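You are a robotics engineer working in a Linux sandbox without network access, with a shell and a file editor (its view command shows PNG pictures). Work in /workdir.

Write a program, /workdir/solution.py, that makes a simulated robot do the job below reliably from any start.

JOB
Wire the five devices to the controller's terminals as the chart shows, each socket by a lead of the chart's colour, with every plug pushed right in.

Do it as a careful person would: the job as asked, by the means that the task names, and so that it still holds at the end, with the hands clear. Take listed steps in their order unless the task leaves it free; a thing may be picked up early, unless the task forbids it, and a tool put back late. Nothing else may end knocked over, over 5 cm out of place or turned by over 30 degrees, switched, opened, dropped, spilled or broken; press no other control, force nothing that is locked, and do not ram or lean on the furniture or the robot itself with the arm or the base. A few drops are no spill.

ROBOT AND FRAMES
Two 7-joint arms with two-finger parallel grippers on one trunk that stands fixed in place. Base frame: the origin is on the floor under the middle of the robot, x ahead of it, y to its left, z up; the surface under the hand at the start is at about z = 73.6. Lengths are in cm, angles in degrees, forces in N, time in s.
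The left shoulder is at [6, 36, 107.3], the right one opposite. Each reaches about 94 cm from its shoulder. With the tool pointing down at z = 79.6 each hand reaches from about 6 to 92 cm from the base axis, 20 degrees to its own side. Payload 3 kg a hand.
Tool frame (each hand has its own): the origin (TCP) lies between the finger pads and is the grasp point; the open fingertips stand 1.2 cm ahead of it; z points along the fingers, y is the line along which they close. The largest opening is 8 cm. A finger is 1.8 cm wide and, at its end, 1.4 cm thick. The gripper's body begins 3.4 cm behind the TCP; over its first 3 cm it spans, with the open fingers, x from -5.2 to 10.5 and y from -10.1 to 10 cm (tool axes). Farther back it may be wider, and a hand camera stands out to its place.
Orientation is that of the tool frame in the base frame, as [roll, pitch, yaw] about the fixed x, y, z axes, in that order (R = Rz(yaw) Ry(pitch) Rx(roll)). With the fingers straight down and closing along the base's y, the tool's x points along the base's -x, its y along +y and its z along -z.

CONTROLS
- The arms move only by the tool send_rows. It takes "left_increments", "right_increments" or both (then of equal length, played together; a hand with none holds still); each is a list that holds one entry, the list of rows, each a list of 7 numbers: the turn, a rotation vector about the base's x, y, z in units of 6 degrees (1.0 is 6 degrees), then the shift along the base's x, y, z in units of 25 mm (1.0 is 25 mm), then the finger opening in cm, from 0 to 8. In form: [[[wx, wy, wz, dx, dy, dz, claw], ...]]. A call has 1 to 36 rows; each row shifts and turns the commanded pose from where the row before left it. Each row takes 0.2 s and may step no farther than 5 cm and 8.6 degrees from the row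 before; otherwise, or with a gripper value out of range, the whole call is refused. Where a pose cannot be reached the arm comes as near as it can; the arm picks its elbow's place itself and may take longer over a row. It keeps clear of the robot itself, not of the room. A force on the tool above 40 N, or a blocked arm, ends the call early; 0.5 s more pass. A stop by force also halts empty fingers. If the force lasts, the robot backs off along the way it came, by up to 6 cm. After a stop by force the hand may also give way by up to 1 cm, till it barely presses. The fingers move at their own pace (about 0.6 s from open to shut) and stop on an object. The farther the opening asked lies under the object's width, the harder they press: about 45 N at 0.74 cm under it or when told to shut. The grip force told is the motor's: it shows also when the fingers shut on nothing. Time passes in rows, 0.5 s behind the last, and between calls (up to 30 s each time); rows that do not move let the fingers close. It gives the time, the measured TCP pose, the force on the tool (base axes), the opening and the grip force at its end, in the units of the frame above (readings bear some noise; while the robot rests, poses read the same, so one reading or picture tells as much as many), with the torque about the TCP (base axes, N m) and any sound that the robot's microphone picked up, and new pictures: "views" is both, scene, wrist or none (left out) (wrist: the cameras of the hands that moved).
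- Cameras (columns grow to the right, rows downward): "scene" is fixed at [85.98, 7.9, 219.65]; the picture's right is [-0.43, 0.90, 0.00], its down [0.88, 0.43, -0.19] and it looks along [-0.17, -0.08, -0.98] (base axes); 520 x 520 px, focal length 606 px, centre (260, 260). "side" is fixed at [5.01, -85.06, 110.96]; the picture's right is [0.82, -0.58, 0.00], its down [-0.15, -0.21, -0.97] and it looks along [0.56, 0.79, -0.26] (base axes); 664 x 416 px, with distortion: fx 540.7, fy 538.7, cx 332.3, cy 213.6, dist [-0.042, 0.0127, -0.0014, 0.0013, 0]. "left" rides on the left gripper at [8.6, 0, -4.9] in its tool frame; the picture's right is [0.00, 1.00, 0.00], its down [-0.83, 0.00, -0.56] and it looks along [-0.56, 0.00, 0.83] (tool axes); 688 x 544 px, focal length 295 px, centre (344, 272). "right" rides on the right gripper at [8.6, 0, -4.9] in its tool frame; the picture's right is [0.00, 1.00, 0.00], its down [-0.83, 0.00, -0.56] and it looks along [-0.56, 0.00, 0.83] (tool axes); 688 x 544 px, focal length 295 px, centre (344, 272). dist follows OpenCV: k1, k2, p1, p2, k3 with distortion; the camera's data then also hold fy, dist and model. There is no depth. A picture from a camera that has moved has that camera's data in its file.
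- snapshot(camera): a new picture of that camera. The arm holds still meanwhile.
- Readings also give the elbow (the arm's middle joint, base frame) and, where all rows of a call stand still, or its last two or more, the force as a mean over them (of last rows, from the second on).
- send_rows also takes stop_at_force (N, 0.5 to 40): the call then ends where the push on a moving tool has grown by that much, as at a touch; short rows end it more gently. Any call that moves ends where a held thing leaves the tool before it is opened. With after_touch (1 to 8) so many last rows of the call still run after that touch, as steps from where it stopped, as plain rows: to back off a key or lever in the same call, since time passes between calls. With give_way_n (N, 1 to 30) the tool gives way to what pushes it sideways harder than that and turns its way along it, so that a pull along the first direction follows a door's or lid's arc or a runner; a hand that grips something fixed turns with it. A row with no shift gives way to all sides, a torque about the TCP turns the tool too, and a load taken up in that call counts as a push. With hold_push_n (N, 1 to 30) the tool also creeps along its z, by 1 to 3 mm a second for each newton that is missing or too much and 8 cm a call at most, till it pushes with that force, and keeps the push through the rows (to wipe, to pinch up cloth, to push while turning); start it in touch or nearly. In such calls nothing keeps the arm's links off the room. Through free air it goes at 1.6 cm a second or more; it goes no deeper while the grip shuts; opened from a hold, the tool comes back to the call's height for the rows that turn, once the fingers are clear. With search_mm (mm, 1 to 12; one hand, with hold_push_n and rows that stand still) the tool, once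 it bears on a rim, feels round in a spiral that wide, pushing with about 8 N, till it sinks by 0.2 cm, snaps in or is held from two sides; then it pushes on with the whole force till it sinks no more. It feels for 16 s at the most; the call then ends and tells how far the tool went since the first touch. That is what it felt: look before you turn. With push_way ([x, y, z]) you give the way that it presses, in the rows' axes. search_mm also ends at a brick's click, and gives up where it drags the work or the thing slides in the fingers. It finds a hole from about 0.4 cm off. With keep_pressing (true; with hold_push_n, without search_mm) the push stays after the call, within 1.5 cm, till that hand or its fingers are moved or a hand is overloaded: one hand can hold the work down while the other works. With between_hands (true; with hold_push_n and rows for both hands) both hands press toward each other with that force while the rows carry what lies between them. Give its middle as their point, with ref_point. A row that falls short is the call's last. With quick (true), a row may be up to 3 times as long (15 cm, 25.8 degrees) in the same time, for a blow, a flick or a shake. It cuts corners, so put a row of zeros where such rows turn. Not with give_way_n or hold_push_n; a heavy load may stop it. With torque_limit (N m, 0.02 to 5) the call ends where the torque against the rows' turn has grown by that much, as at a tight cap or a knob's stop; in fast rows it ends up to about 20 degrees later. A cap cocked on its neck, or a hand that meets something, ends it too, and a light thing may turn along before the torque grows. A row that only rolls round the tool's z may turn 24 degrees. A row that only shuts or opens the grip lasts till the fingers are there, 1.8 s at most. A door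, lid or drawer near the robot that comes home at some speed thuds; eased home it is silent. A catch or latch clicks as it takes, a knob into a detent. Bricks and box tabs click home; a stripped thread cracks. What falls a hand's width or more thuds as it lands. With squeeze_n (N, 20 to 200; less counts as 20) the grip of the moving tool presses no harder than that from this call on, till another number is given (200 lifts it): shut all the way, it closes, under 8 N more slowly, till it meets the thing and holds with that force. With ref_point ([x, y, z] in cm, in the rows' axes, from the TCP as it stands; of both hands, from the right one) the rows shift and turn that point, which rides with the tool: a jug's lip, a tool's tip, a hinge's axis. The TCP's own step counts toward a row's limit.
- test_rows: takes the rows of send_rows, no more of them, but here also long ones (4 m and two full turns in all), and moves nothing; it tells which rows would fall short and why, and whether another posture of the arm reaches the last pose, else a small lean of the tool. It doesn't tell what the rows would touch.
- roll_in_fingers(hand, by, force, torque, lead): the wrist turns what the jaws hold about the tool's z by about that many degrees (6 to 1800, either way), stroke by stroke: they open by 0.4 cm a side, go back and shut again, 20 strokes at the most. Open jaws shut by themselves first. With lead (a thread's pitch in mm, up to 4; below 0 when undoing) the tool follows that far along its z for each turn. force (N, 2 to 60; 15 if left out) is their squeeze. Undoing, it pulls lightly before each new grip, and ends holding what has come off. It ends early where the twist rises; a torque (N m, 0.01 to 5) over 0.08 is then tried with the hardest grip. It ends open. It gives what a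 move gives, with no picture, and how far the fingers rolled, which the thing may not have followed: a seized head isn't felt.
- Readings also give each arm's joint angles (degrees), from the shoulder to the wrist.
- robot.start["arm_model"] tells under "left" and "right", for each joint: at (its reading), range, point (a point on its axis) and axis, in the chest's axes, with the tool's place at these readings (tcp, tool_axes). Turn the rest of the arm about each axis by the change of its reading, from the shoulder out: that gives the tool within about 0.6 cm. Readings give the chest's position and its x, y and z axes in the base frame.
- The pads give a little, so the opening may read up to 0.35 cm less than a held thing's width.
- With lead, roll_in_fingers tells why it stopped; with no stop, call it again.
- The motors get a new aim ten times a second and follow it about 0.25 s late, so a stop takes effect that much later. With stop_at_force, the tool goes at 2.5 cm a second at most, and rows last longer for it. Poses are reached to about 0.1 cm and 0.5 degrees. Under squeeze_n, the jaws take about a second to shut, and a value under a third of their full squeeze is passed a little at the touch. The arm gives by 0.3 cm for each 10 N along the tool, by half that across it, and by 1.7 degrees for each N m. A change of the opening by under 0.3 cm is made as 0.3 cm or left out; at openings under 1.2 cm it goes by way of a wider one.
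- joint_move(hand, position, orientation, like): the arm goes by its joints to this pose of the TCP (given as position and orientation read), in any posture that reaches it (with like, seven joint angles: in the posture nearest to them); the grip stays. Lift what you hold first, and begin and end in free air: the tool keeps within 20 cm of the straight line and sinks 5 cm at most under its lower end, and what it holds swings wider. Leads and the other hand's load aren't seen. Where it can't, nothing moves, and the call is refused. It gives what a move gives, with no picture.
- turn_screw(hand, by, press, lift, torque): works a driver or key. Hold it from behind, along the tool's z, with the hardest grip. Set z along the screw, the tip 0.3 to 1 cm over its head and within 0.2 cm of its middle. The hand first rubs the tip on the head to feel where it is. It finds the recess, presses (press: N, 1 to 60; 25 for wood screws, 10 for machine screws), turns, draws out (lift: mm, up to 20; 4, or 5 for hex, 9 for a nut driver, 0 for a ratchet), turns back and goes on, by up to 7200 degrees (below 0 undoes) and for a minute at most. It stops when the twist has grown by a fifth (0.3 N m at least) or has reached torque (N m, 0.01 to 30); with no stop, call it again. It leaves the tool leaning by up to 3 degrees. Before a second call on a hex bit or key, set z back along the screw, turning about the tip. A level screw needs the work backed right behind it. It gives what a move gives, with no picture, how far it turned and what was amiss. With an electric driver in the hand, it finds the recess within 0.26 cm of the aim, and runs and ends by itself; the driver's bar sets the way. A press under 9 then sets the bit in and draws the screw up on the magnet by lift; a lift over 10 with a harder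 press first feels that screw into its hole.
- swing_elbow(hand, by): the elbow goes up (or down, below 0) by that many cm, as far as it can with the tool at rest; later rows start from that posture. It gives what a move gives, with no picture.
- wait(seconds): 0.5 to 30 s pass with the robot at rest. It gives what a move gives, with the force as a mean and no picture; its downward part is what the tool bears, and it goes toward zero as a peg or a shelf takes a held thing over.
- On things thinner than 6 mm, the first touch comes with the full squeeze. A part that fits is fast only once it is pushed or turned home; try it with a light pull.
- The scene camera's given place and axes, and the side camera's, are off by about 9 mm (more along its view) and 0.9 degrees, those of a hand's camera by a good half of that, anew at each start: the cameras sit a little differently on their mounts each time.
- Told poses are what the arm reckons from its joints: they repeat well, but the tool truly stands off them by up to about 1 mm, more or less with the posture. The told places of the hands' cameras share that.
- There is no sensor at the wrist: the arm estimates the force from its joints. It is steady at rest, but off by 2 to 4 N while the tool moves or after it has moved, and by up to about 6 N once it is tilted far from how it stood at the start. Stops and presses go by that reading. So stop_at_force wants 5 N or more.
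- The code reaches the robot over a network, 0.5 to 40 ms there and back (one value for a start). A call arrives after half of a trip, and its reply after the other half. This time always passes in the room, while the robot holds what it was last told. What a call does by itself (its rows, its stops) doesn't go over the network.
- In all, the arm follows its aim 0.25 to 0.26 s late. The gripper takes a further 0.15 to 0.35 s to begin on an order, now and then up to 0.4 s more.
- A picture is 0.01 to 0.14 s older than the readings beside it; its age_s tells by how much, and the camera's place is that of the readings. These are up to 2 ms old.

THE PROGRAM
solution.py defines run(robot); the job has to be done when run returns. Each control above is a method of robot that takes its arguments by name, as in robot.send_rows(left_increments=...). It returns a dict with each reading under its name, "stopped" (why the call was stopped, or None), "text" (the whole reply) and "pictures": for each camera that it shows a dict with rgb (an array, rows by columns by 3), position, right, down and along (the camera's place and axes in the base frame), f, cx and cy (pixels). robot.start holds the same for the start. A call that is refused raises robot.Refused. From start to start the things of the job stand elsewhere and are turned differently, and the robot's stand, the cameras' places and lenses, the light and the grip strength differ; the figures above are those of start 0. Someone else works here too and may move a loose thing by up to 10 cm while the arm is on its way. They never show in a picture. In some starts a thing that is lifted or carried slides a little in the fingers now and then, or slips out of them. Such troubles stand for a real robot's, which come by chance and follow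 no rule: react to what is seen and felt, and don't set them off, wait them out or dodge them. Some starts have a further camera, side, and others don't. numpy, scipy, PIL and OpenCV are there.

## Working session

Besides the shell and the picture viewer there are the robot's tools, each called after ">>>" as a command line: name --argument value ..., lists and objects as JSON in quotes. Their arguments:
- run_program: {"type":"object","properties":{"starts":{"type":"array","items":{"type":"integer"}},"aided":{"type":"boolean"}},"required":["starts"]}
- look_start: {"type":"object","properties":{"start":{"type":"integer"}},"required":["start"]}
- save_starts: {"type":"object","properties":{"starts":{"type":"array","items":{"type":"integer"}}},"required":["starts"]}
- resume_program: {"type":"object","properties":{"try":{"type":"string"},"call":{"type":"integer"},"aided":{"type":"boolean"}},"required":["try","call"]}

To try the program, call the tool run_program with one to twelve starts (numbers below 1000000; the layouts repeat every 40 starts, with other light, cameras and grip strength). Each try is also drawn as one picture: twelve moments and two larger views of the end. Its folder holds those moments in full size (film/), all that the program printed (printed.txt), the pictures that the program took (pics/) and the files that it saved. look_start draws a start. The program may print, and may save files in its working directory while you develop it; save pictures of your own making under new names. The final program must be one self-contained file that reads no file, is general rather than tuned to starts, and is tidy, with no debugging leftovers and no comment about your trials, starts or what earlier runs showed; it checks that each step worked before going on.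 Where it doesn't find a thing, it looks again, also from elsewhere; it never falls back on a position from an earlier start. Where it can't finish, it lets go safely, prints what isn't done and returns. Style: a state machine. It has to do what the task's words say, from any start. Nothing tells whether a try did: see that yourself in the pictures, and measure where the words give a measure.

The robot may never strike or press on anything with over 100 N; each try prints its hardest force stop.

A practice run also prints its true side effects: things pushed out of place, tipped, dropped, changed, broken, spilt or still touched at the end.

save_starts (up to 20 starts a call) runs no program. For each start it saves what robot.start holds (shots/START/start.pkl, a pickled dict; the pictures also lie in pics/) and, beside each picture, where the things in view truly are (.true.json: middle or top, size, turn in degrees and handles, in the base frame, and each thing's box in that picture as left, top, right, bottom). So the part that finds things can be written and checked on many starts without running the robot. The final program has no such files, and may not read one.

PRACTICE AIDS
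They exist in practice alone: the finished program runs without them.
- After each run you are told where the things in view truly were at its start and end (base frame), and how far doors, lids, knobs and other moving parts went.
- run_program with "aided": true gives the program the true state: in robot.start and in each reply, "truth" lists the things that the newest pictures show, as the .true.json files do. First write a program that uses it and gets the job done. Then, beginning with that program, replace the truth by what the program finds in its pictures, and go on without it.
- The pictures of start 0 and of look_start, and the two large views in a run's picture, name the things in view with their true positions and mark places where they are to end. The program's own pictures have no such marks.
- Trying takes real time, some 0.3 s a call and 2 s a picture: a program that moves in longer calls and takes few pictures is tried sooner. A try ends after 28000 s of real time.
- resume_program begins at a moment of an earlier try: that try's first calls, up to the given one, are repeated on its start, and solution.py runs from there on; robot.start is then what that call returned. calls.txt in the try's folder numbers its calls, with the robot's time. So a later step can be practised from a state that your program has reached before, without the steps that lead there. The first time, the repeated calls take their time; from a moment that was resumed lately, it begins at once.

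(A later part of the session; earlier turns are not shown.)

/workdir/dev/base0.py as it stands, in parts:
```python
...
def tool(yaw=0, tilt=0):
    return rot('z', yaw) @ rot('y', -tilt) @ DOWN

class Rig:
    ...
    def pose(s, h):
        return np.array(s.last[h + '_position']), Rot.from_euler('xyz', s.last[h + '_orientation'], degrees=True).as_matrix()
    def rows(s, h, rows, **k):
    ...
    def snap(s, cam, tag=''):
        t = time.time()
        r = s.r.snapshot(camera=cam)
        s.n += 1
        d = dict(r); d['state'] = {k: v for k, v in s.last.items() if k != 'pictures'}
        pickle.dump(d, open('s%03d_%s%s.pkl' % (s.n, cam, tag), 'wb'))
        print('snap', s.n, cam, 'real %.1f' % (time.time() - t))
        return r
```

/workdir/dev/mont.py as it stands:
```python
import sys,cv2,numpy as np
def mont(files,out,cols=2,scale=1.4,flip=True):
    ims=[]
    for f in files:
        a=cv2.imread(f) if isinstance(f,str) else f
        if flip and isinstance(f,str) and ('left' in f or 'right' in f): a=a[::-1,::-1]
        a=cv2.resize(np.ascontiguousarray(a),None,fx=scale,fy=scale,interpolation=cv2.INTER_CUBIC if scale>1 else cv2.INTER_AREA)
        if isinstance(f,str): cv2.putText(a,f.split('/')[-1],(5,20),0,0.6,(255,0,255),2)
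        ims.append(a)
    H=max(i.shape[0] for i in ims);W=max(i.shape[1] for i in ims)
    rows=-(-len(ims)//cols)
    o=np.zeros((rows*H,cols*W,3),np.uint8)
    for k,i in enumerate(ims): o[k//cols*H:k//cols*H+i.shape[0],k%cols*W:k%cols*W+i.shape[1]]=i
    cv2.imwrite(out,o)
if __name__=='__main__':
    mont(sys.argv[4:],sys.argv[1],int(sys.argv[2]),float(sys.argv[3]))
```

View /workdir/tmp/a.png

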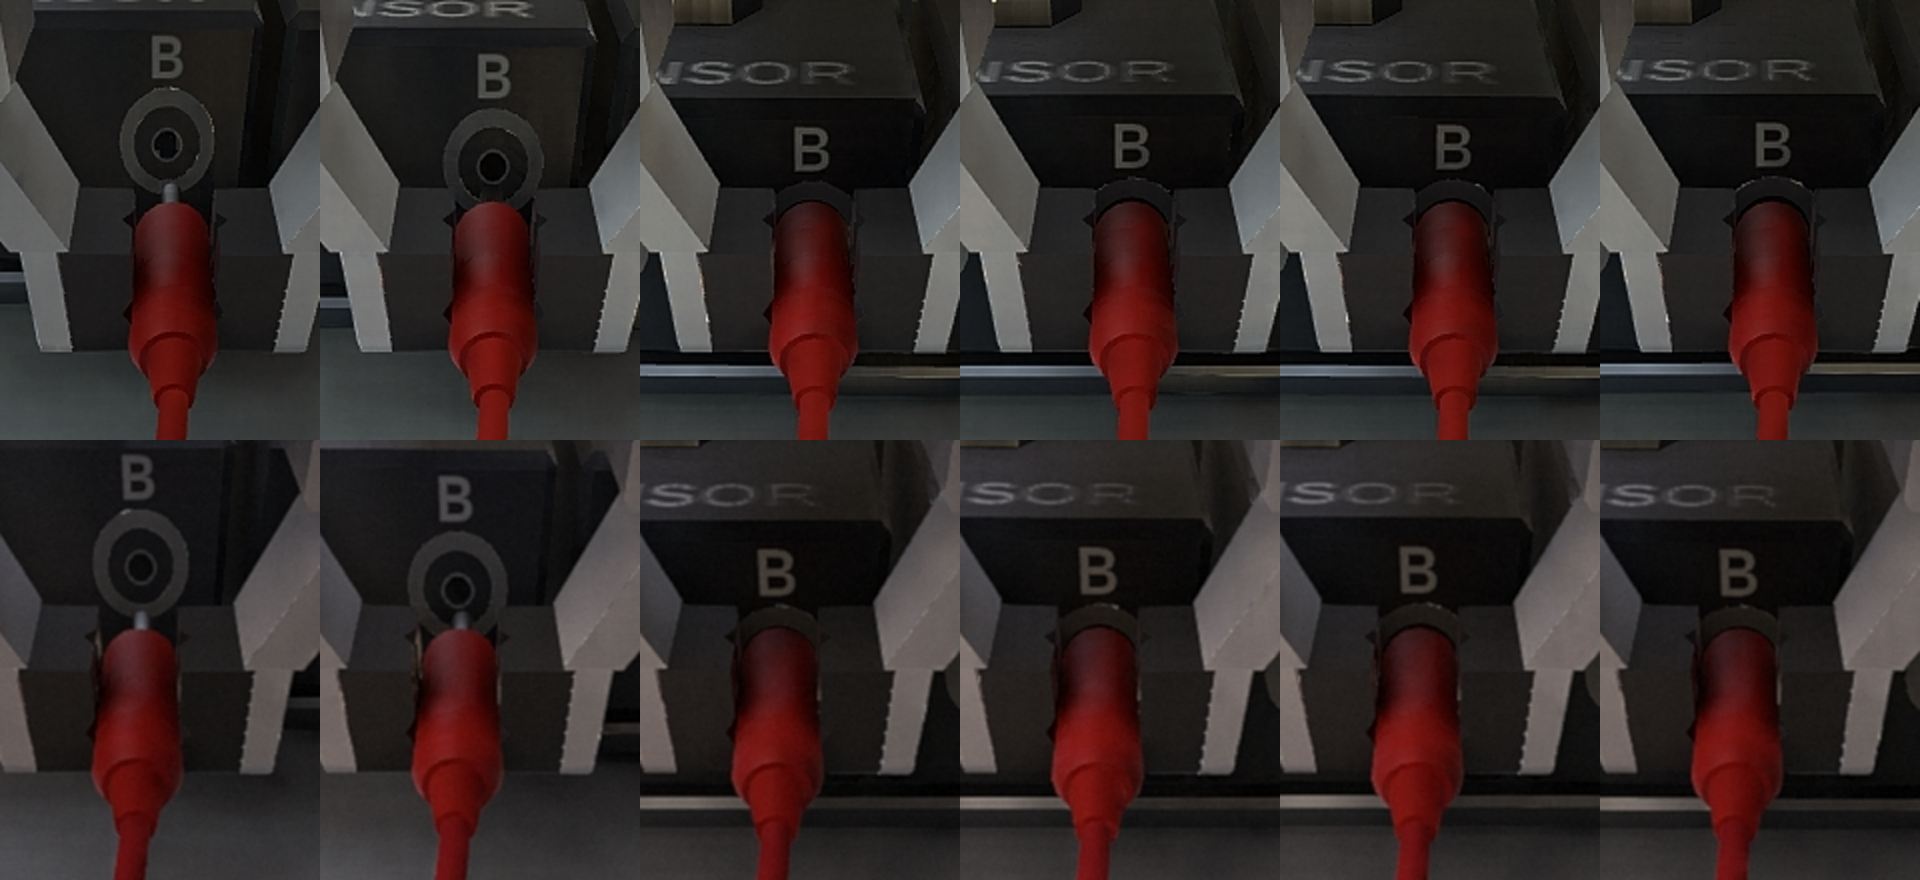

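```bash
cd /workdir; for s in 0 40; do grep -v -E "^(snap|   >> \[\])" runs/006_start$s/printed.txt | sed 's/rows left//' | tail -n +49 | grep -v -E "^ [24] real|pop" | cut -c1-150; done; python3 - <<'E'
import glob,cv2,sys
sys.path.insert(0,'dev')
from mont import mont
fs=sorted(glob.glob('runs/006_start0/pics/*_left.png'))[7:]+sorted(glob.glob('runs/006_start40/pics/*_left.png'))[7:]
mont([cv2.imread(f)[::-1,::-1][:220,265:425] for f in fs],'tmp/a.png',6,1.6)
E
```

```text
      err 0.053 -0.05 depth -0.133
OFFSET -0.1 0
    [([61.4, 6.0, 77.2], 90)]
    [([61.0, 5.7, 77.1], 90)]
      err -0.046 0.0
 8 real 4.4 clock 37.4 [62.75, 5.72, 77.73] [179.9, -0.2, 177.2] F [-11.0, 5.6, 3.2] w 1.18 45.0 None
   >> ['heard: snap']
    [([63.3, 5.7, 77.0], 90)]
      err 0.0 -0.06 depth 0.0
OFFSET -0.16 0
    [([61.3, 5.7, 77.0], 90)]
    [([61.1, 5.7, 77.1], 90)]
      err -0.135 0.05
 8 real 3.3 clock 41.5 [61.18, 5.57, 77.72] [179.8, -0.4, 177.1] F [-0.9, -2.1, 0.1] w 1.18 45.0 stopped in row 7 (left hand): the force on the tool c
   >> ["stopped in row 7 (left hand): the force on the tool changed by as much as was asked; the commanded pose now lies on the row's line, as far alo
    [([61.7, 5.5, 77.0], 92)]
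      err -0.229 -0.07 depth -1.56
OFFSET 0 0.1
    [([59.4, 5.7, 77.2], 93)]
    [([61.0, 5.9, 77.2], 93)]
      err 0.055 0.06
 8 real 3.4 clock 45.7 [61.29, 5.75, 77.73] [-179.9, -0.4, 177.1] F [1.0, -1.2, -0.2] w 1.18 45.3 stopped in row 7 (left hand): the force on the tool 
   >> ["stopped in row 7 (left hand): the force on the tool changed by as much as was asked; the commanded pose now lies on the row's line, as far alo
    [([61.7, 5.7, 77.1], 99)]
      err -0.044 -0.06 depth -1.46
OFFSET 0 0.16
    [([59.4, 5.9, 77.3], 100)]
    [([60.8, 5.8, 77.4], 99)]
      err -0.009 0.19
 8 real 3.9 clock 50.1 [61.47, 5.79, 77.64] [179.5, -0.6, 177.1] F [2.0, -1.0, 0.4] w 1.18 45.1 stopped in row 8 (left hand): the force on the tool ch
   >> ["stopped in row 8 (left hand): the force on the tool changed by as much as was asked; the commanded pose now lies on the row's line, as far alo
    [([61.8, 5.8, 77.1], 105)]
      err 0.005 -0.15 depth -1.282
OFFSET 0 -0.1
    [([59.6, 5.9, 77.0], 105)]
    [([60.7, 5.8, 77.2], 106)]
      err -0.01 -0.09
 8 real 4.2 clock 54.7 [61.61, 5.72, 77.36] [179.8, -0.6, 177.1] F [-0.4, 0.0, -0.4] w 1.18 44.8 stopped in row 8 (left hand): the force on the tool c
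   >> ["stopped in row 8 (left hand): the force on the tool changed by as much as was asked; the commanded pose now lies on the row's line, as far alo
    [([61.9, 5.7, 76.8], 112)]
      err -0.058 -0.43 depth -1.139
OFFSET 0 -0.16
    [([59.6, 5.8, 76.8], 112)]
    [([60.7, 5.9, 77.1], 112)]
      err 0.084 -0.16
 8 real 3.9 clock 59.1 [61.72, 5.71, 77.61] [-179.8, -0.3, 177.1] F [1.2, -1.0, -2.1] w 1.18 45.2 stopped in row 8 (left hand): the force on the tool 
   >> ["stopped in row 8 (left hand): the force on the tool changed by as much as was asked; the commanded pose now lies on the row's line, as far alo
    [([61.9, 5.7, 77.1], 117)]
      err -0.062 -0.18 depth -1.028
T1 1799046329.7253268
                                                                                                                                                      
      err 0.039 -0.02 depth -0.012
OFFSET -0.1 0
    [([61.4, 6.0, 77.0], 90)]
    [([61.0, 5.7, 77.0], 91)]
      err -0.127 -0.05
 8 real 4.2 clock 36.6 [62.89, 5.74, 77.79] [180.0, -0.3, 177.2] F [-8.3, 1.8, 1.9] w 1.18 39.2 None
   >> ['heard: snap']
    [([63.3, 5.7, 77.0], 90)]
      err 0.008 0.01 depth -0.04
OFFSET -0.16 0
    [([61.4, 5.7, 77.2], 90)]
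    [([61.0, 5.6, 77.0], 90)]
      err -0.209 -0.02
 8 real 3.1 clock 40.8 [61.51, 5.65, 77.65] [-179.9, -0.6, 177.0] F [-1.0, -1.8, 2.3] w 1.18 39.6 stopped in row 7 (left hand): the force on the tool 
   >> ["stopped in row 7 (left hand): the force on the tool changed by as much as was asked; the commanded pose now lies on the row's line, as far alo
    [([61.7, 5.6, 76.9], 95)]
      err -0.152 -0.13 depth -1.414
OFFSET 0 0.1
    [([59.4, 5.7, 77.0], 96)]
    [([60.8, 5.9, 77.1], 96)]
      err 0.091 0.07
 8 real 4.4 clock 45.3 [61.9, 5.76, 77.29] [179.7, -1.1, 177.0] F [-1.4, -2.0, 0.2] w 1.18 39.0 stopped in row 8 (left hand): the force on the tool ch
   >> ["stopped in row 8 (left hand): the force on the tool changed by as much as was asked; the commanded pose now lies on the row's line, as far alo
    [([61.8, 5.7, 76.6], 109)]
      err -0.022 -0.49 depth -1.03
OFFSET 0 0.16
    [([59.6, 5.9, 76.5], 110)]
    [([60.5, 5.8, 77.2], 110)]
      err 0.009 0.13
 8 real 4.7 clock 50.0 [62.25, 5.64, 77.34] [179.9, -0.9, 177.1] F [-2.6, -1.1, 0.7] w 1.18 39.2 stopped in row 8 (left hand): the force on the tool c
   >> ["stopped in row 8 (left hand): the force on the tool changed by as much as was asked; the commanded pose now lies on the row's line, as far alo
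    [([62.1, 5.6, 76.6], 122)]
      err -0.124 -0.44 depth -0.675
OFFSET 0 -0.1
    [([59.8, 5.7, 76.6], 123)]
    [([60.4, 5.8, 76.8], 123)]
      err -0.03 -0.17
 8 real 3.9 clock 54.4 [62.44, 5.73, 77.41] [-180.0, -0.1, 177.0] F [-19.2, 0.8, 1.6] w 1.19 38.6 None
    [([62.3, 5.7, 76.6], 129)]
      err -0.025 -0.37 depth -0.489
OFFSET 0 -0.16
    [([60.8, 5.8, 76.9], 130)]
    [([60.5, 5.9, 76.9], 129)]
      err 0.035 -0.11
 8 real 4.0 clock 58.7 [62.55, 5.69, 77.35] [-180.0, 0.0, 177.1] F [-16.7, 2.3, 2.6] w 1.2 39.7 None
    [([62.4, 5.7, 76.5], 132)]
      err -0.059 -0.43 depth -0.377
T1 1799046329.4389148
                                                                                                                                                      
```

View /workdir/tmp/a.png

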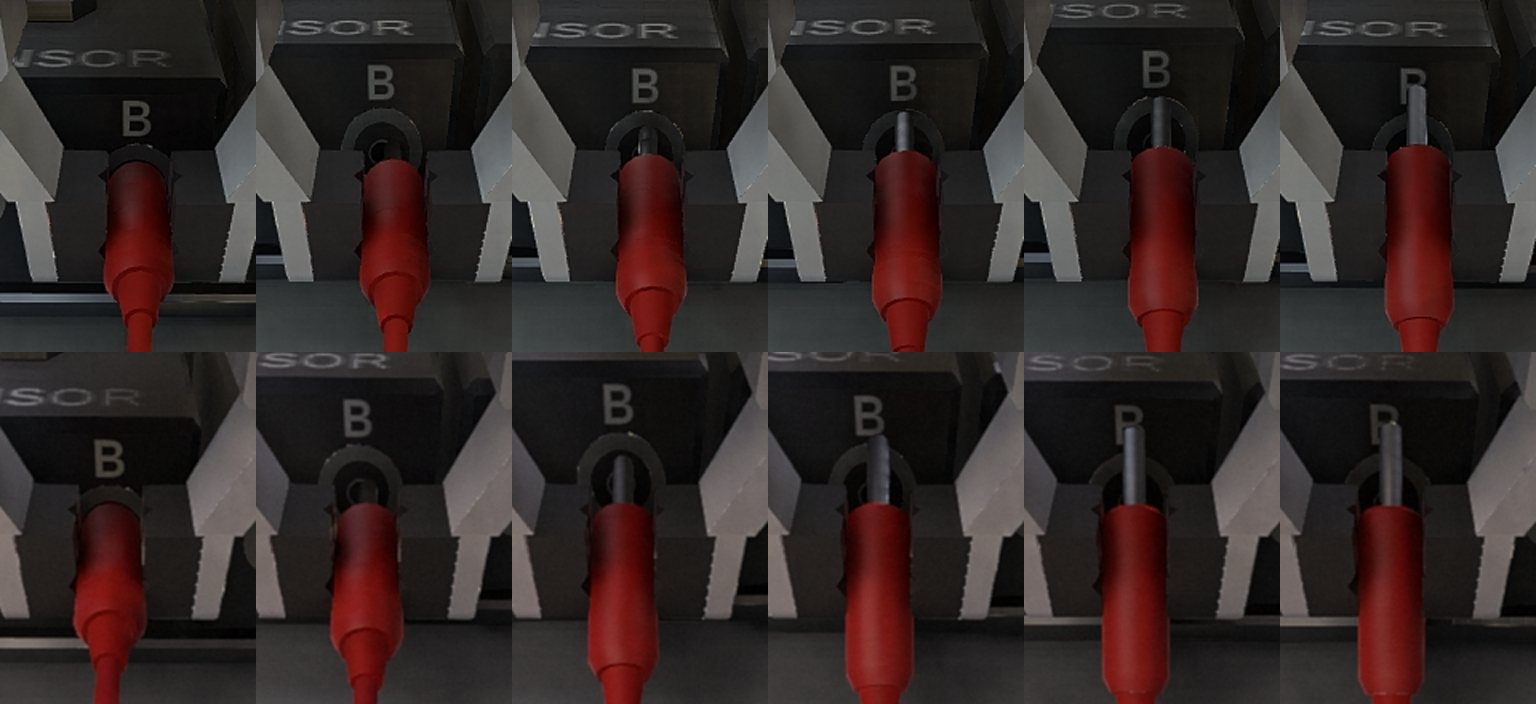

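```bash
cd /workdir; cat > dev/ortho0.py <<'E'
import pickle,numpy as np,cv2,sys
def proj(c,P):
    d=P-c['position']; z=d@c['along']; x=d@c['right']/z; y=d@c['down']/z
    return c['cx']+c['f']*x, c['cy']+c.get('fy',c['f'])*y, z
def ray(c,u,v):
    d=c['along']+(u-c['cx'])/c['f']*c['right']+(v-c['cy'])/c['f']*c['down']; return c['position'],d/np.linalg.norm(d)
def tri(rs):
    A=sum(np.eye(3)-np.outer(d,d) for o,d in rs); b=sum((np.eye(3)-np.outer(d,d))@o for o,d in rs)
    return np.linalg.solve(A,b).round(1)
p=pickle.load(open('shots/0/start.pkl','rb'))['pictures']
print(tri([ray(p['scene'],213,438),ray(p['side'],440,109)]),tri([ray(p['scene'],15,311),ray(p['side'],622,127)]),tri([ray(p['scene'],100,265),ray(p['side'],535,302),ray(p['right'],314,309)]))
ims=[]
for i in range(28):
    p=pickle.load(open(f'shots/{i}/start.pkl','rb'))['pictures']
    X,Y=np.meshgrid(np.arange(110,10,-.33),np.arange(80,-80,-.33),indexing='ij')
    P=np.stack([X,Y,X*0+74],-1); o=np.zeros(X.shape+(3,),np.uint8); best=np.full(X.shape,1e9)
    for k in ('left','right'):
        u,v,z=proj(p[k],P); ok=(u>0)&(u<687)&(v>0)&(v<543)&(z>0); d=np.abs(Y-p[k]['position'][1])
        w=cv2.remap(p[k]['rgb'],u.astype('f'),v.astype('f'),cv2.INTER_LINEAR); m=ok&(d<best); o[m]=w[m]; best[m]=d[m]
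    o=np.ascontiguousarray(o[...,::-1]); cv2.putText(o,str(i),(5,295),0,.7,(255,0,255),2); ims.append(o)
sys.path.insert(0,'dev'); from mont import mont
mont(ims[:20],'tmp/a.png',4,1)
E
python3 dev/ortho0.py
```

```text
[ 99.5   5.  102.2] [ 94.9 -40.1 102.1] [ 78.5 -38.   74.9]
```

View /workdir/tmp/a.png

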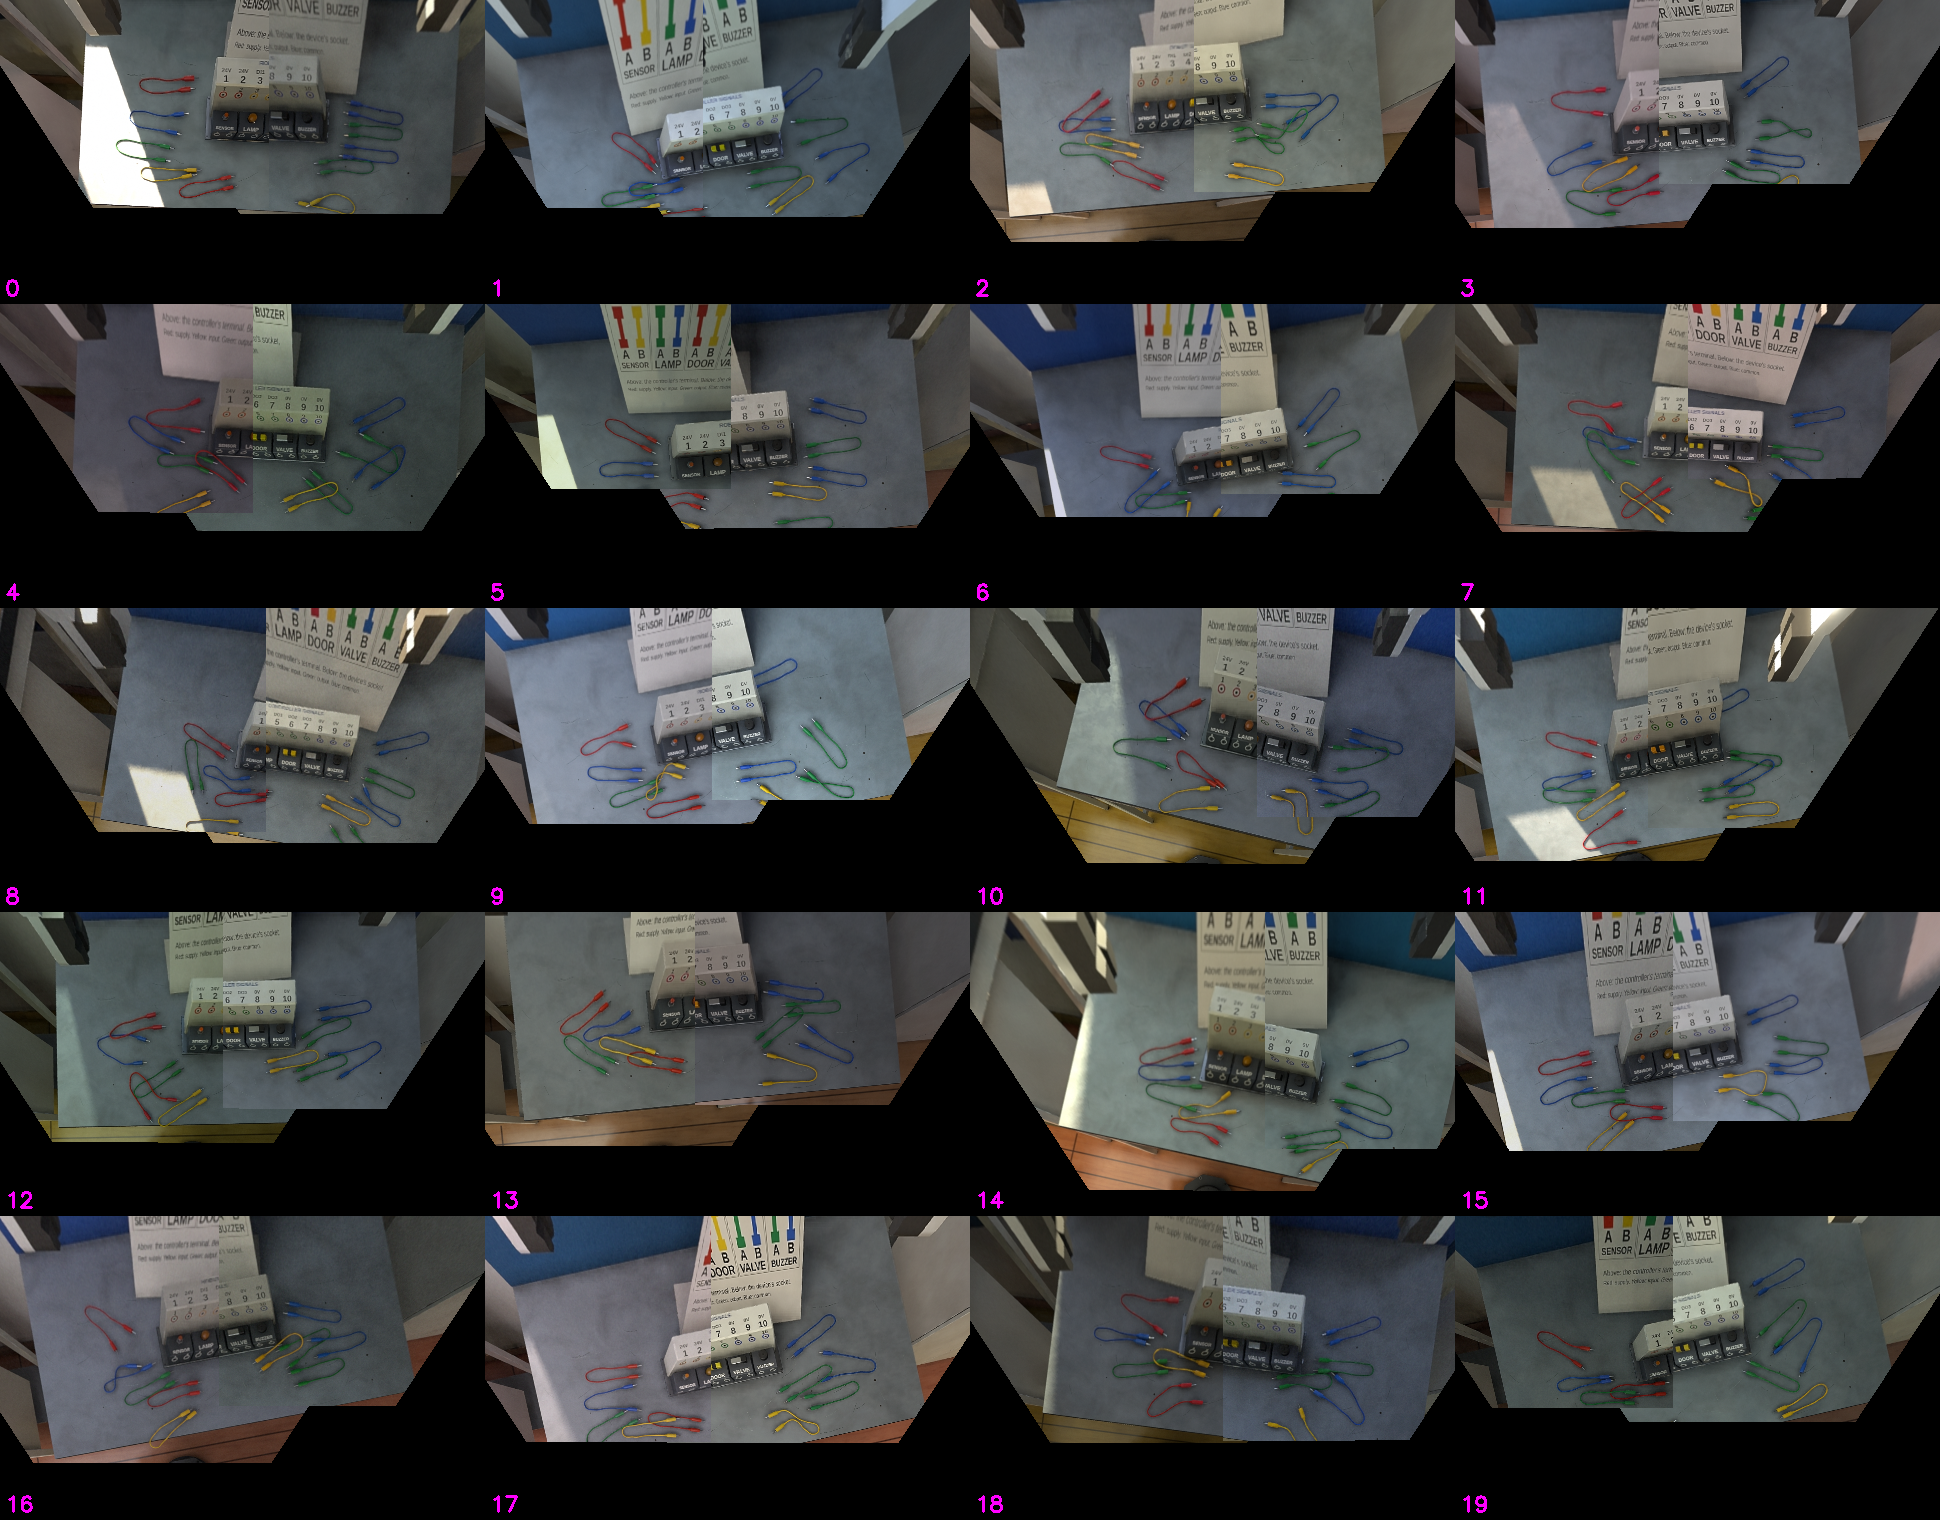

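```bash
cd /workdir; cat >> dev/base0.py <<'E'
    def go2(s, tl, tr, **k):
        plan = {}; n = 1
        for h, (p, R) in (('left', tl), ('right', tr)):
            p0, R0 = s.pose(h)
            w = np.degrees(Rot.from_matrix(R @ R0.T).as_rotvec()); d = np.array(p) - p0
            plan[h] = w, d; n = max(n, math.ceil(np.linalg.norm(d) / 4.5), math.ceil(np.linalg.norm(w) / 8))
        s.last = s.r.send_rows(**{h + '_increments': [[[*map(float, w / n / 6), *map(float, d / n / 2.5), s.claw[h]]] * n + [[0] * 6 + [s.claw[h]]] * 2] for h, (w, d) in plan.items()}, **k)
        L = s.last
        print(L['clock'], L['left_position'], L['left_orientation'], L['right_position'], L['right_orientation'], L['stopped'], [l for l in L['text'].split('\n') if not l.startswith(('left_','right_','chest','clock','left joints','right joints'))])
E
cat dev/base0.py > solution.py; cat >> solution.py <<'E'

def run(robot):
    print('T0', time.time())
    g = Rig(robot)
    for x, y, z, yaw, tilt in ((40, 17, 106, 0, 10), (40, 17, 94, -15, 15), (40, 26, 88, -35, 15), (45, 24, 102, 0, -25), (62, 34, 102, 0, -25)):
        g.go2(([x, y, z], tool(yaw, tilt)), ([x, -y, z], tool(-yaw, tilt)), views='wrist')
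    print('T1', time.time())
    print(' '*3000)
E
```

```text
(no output)
```

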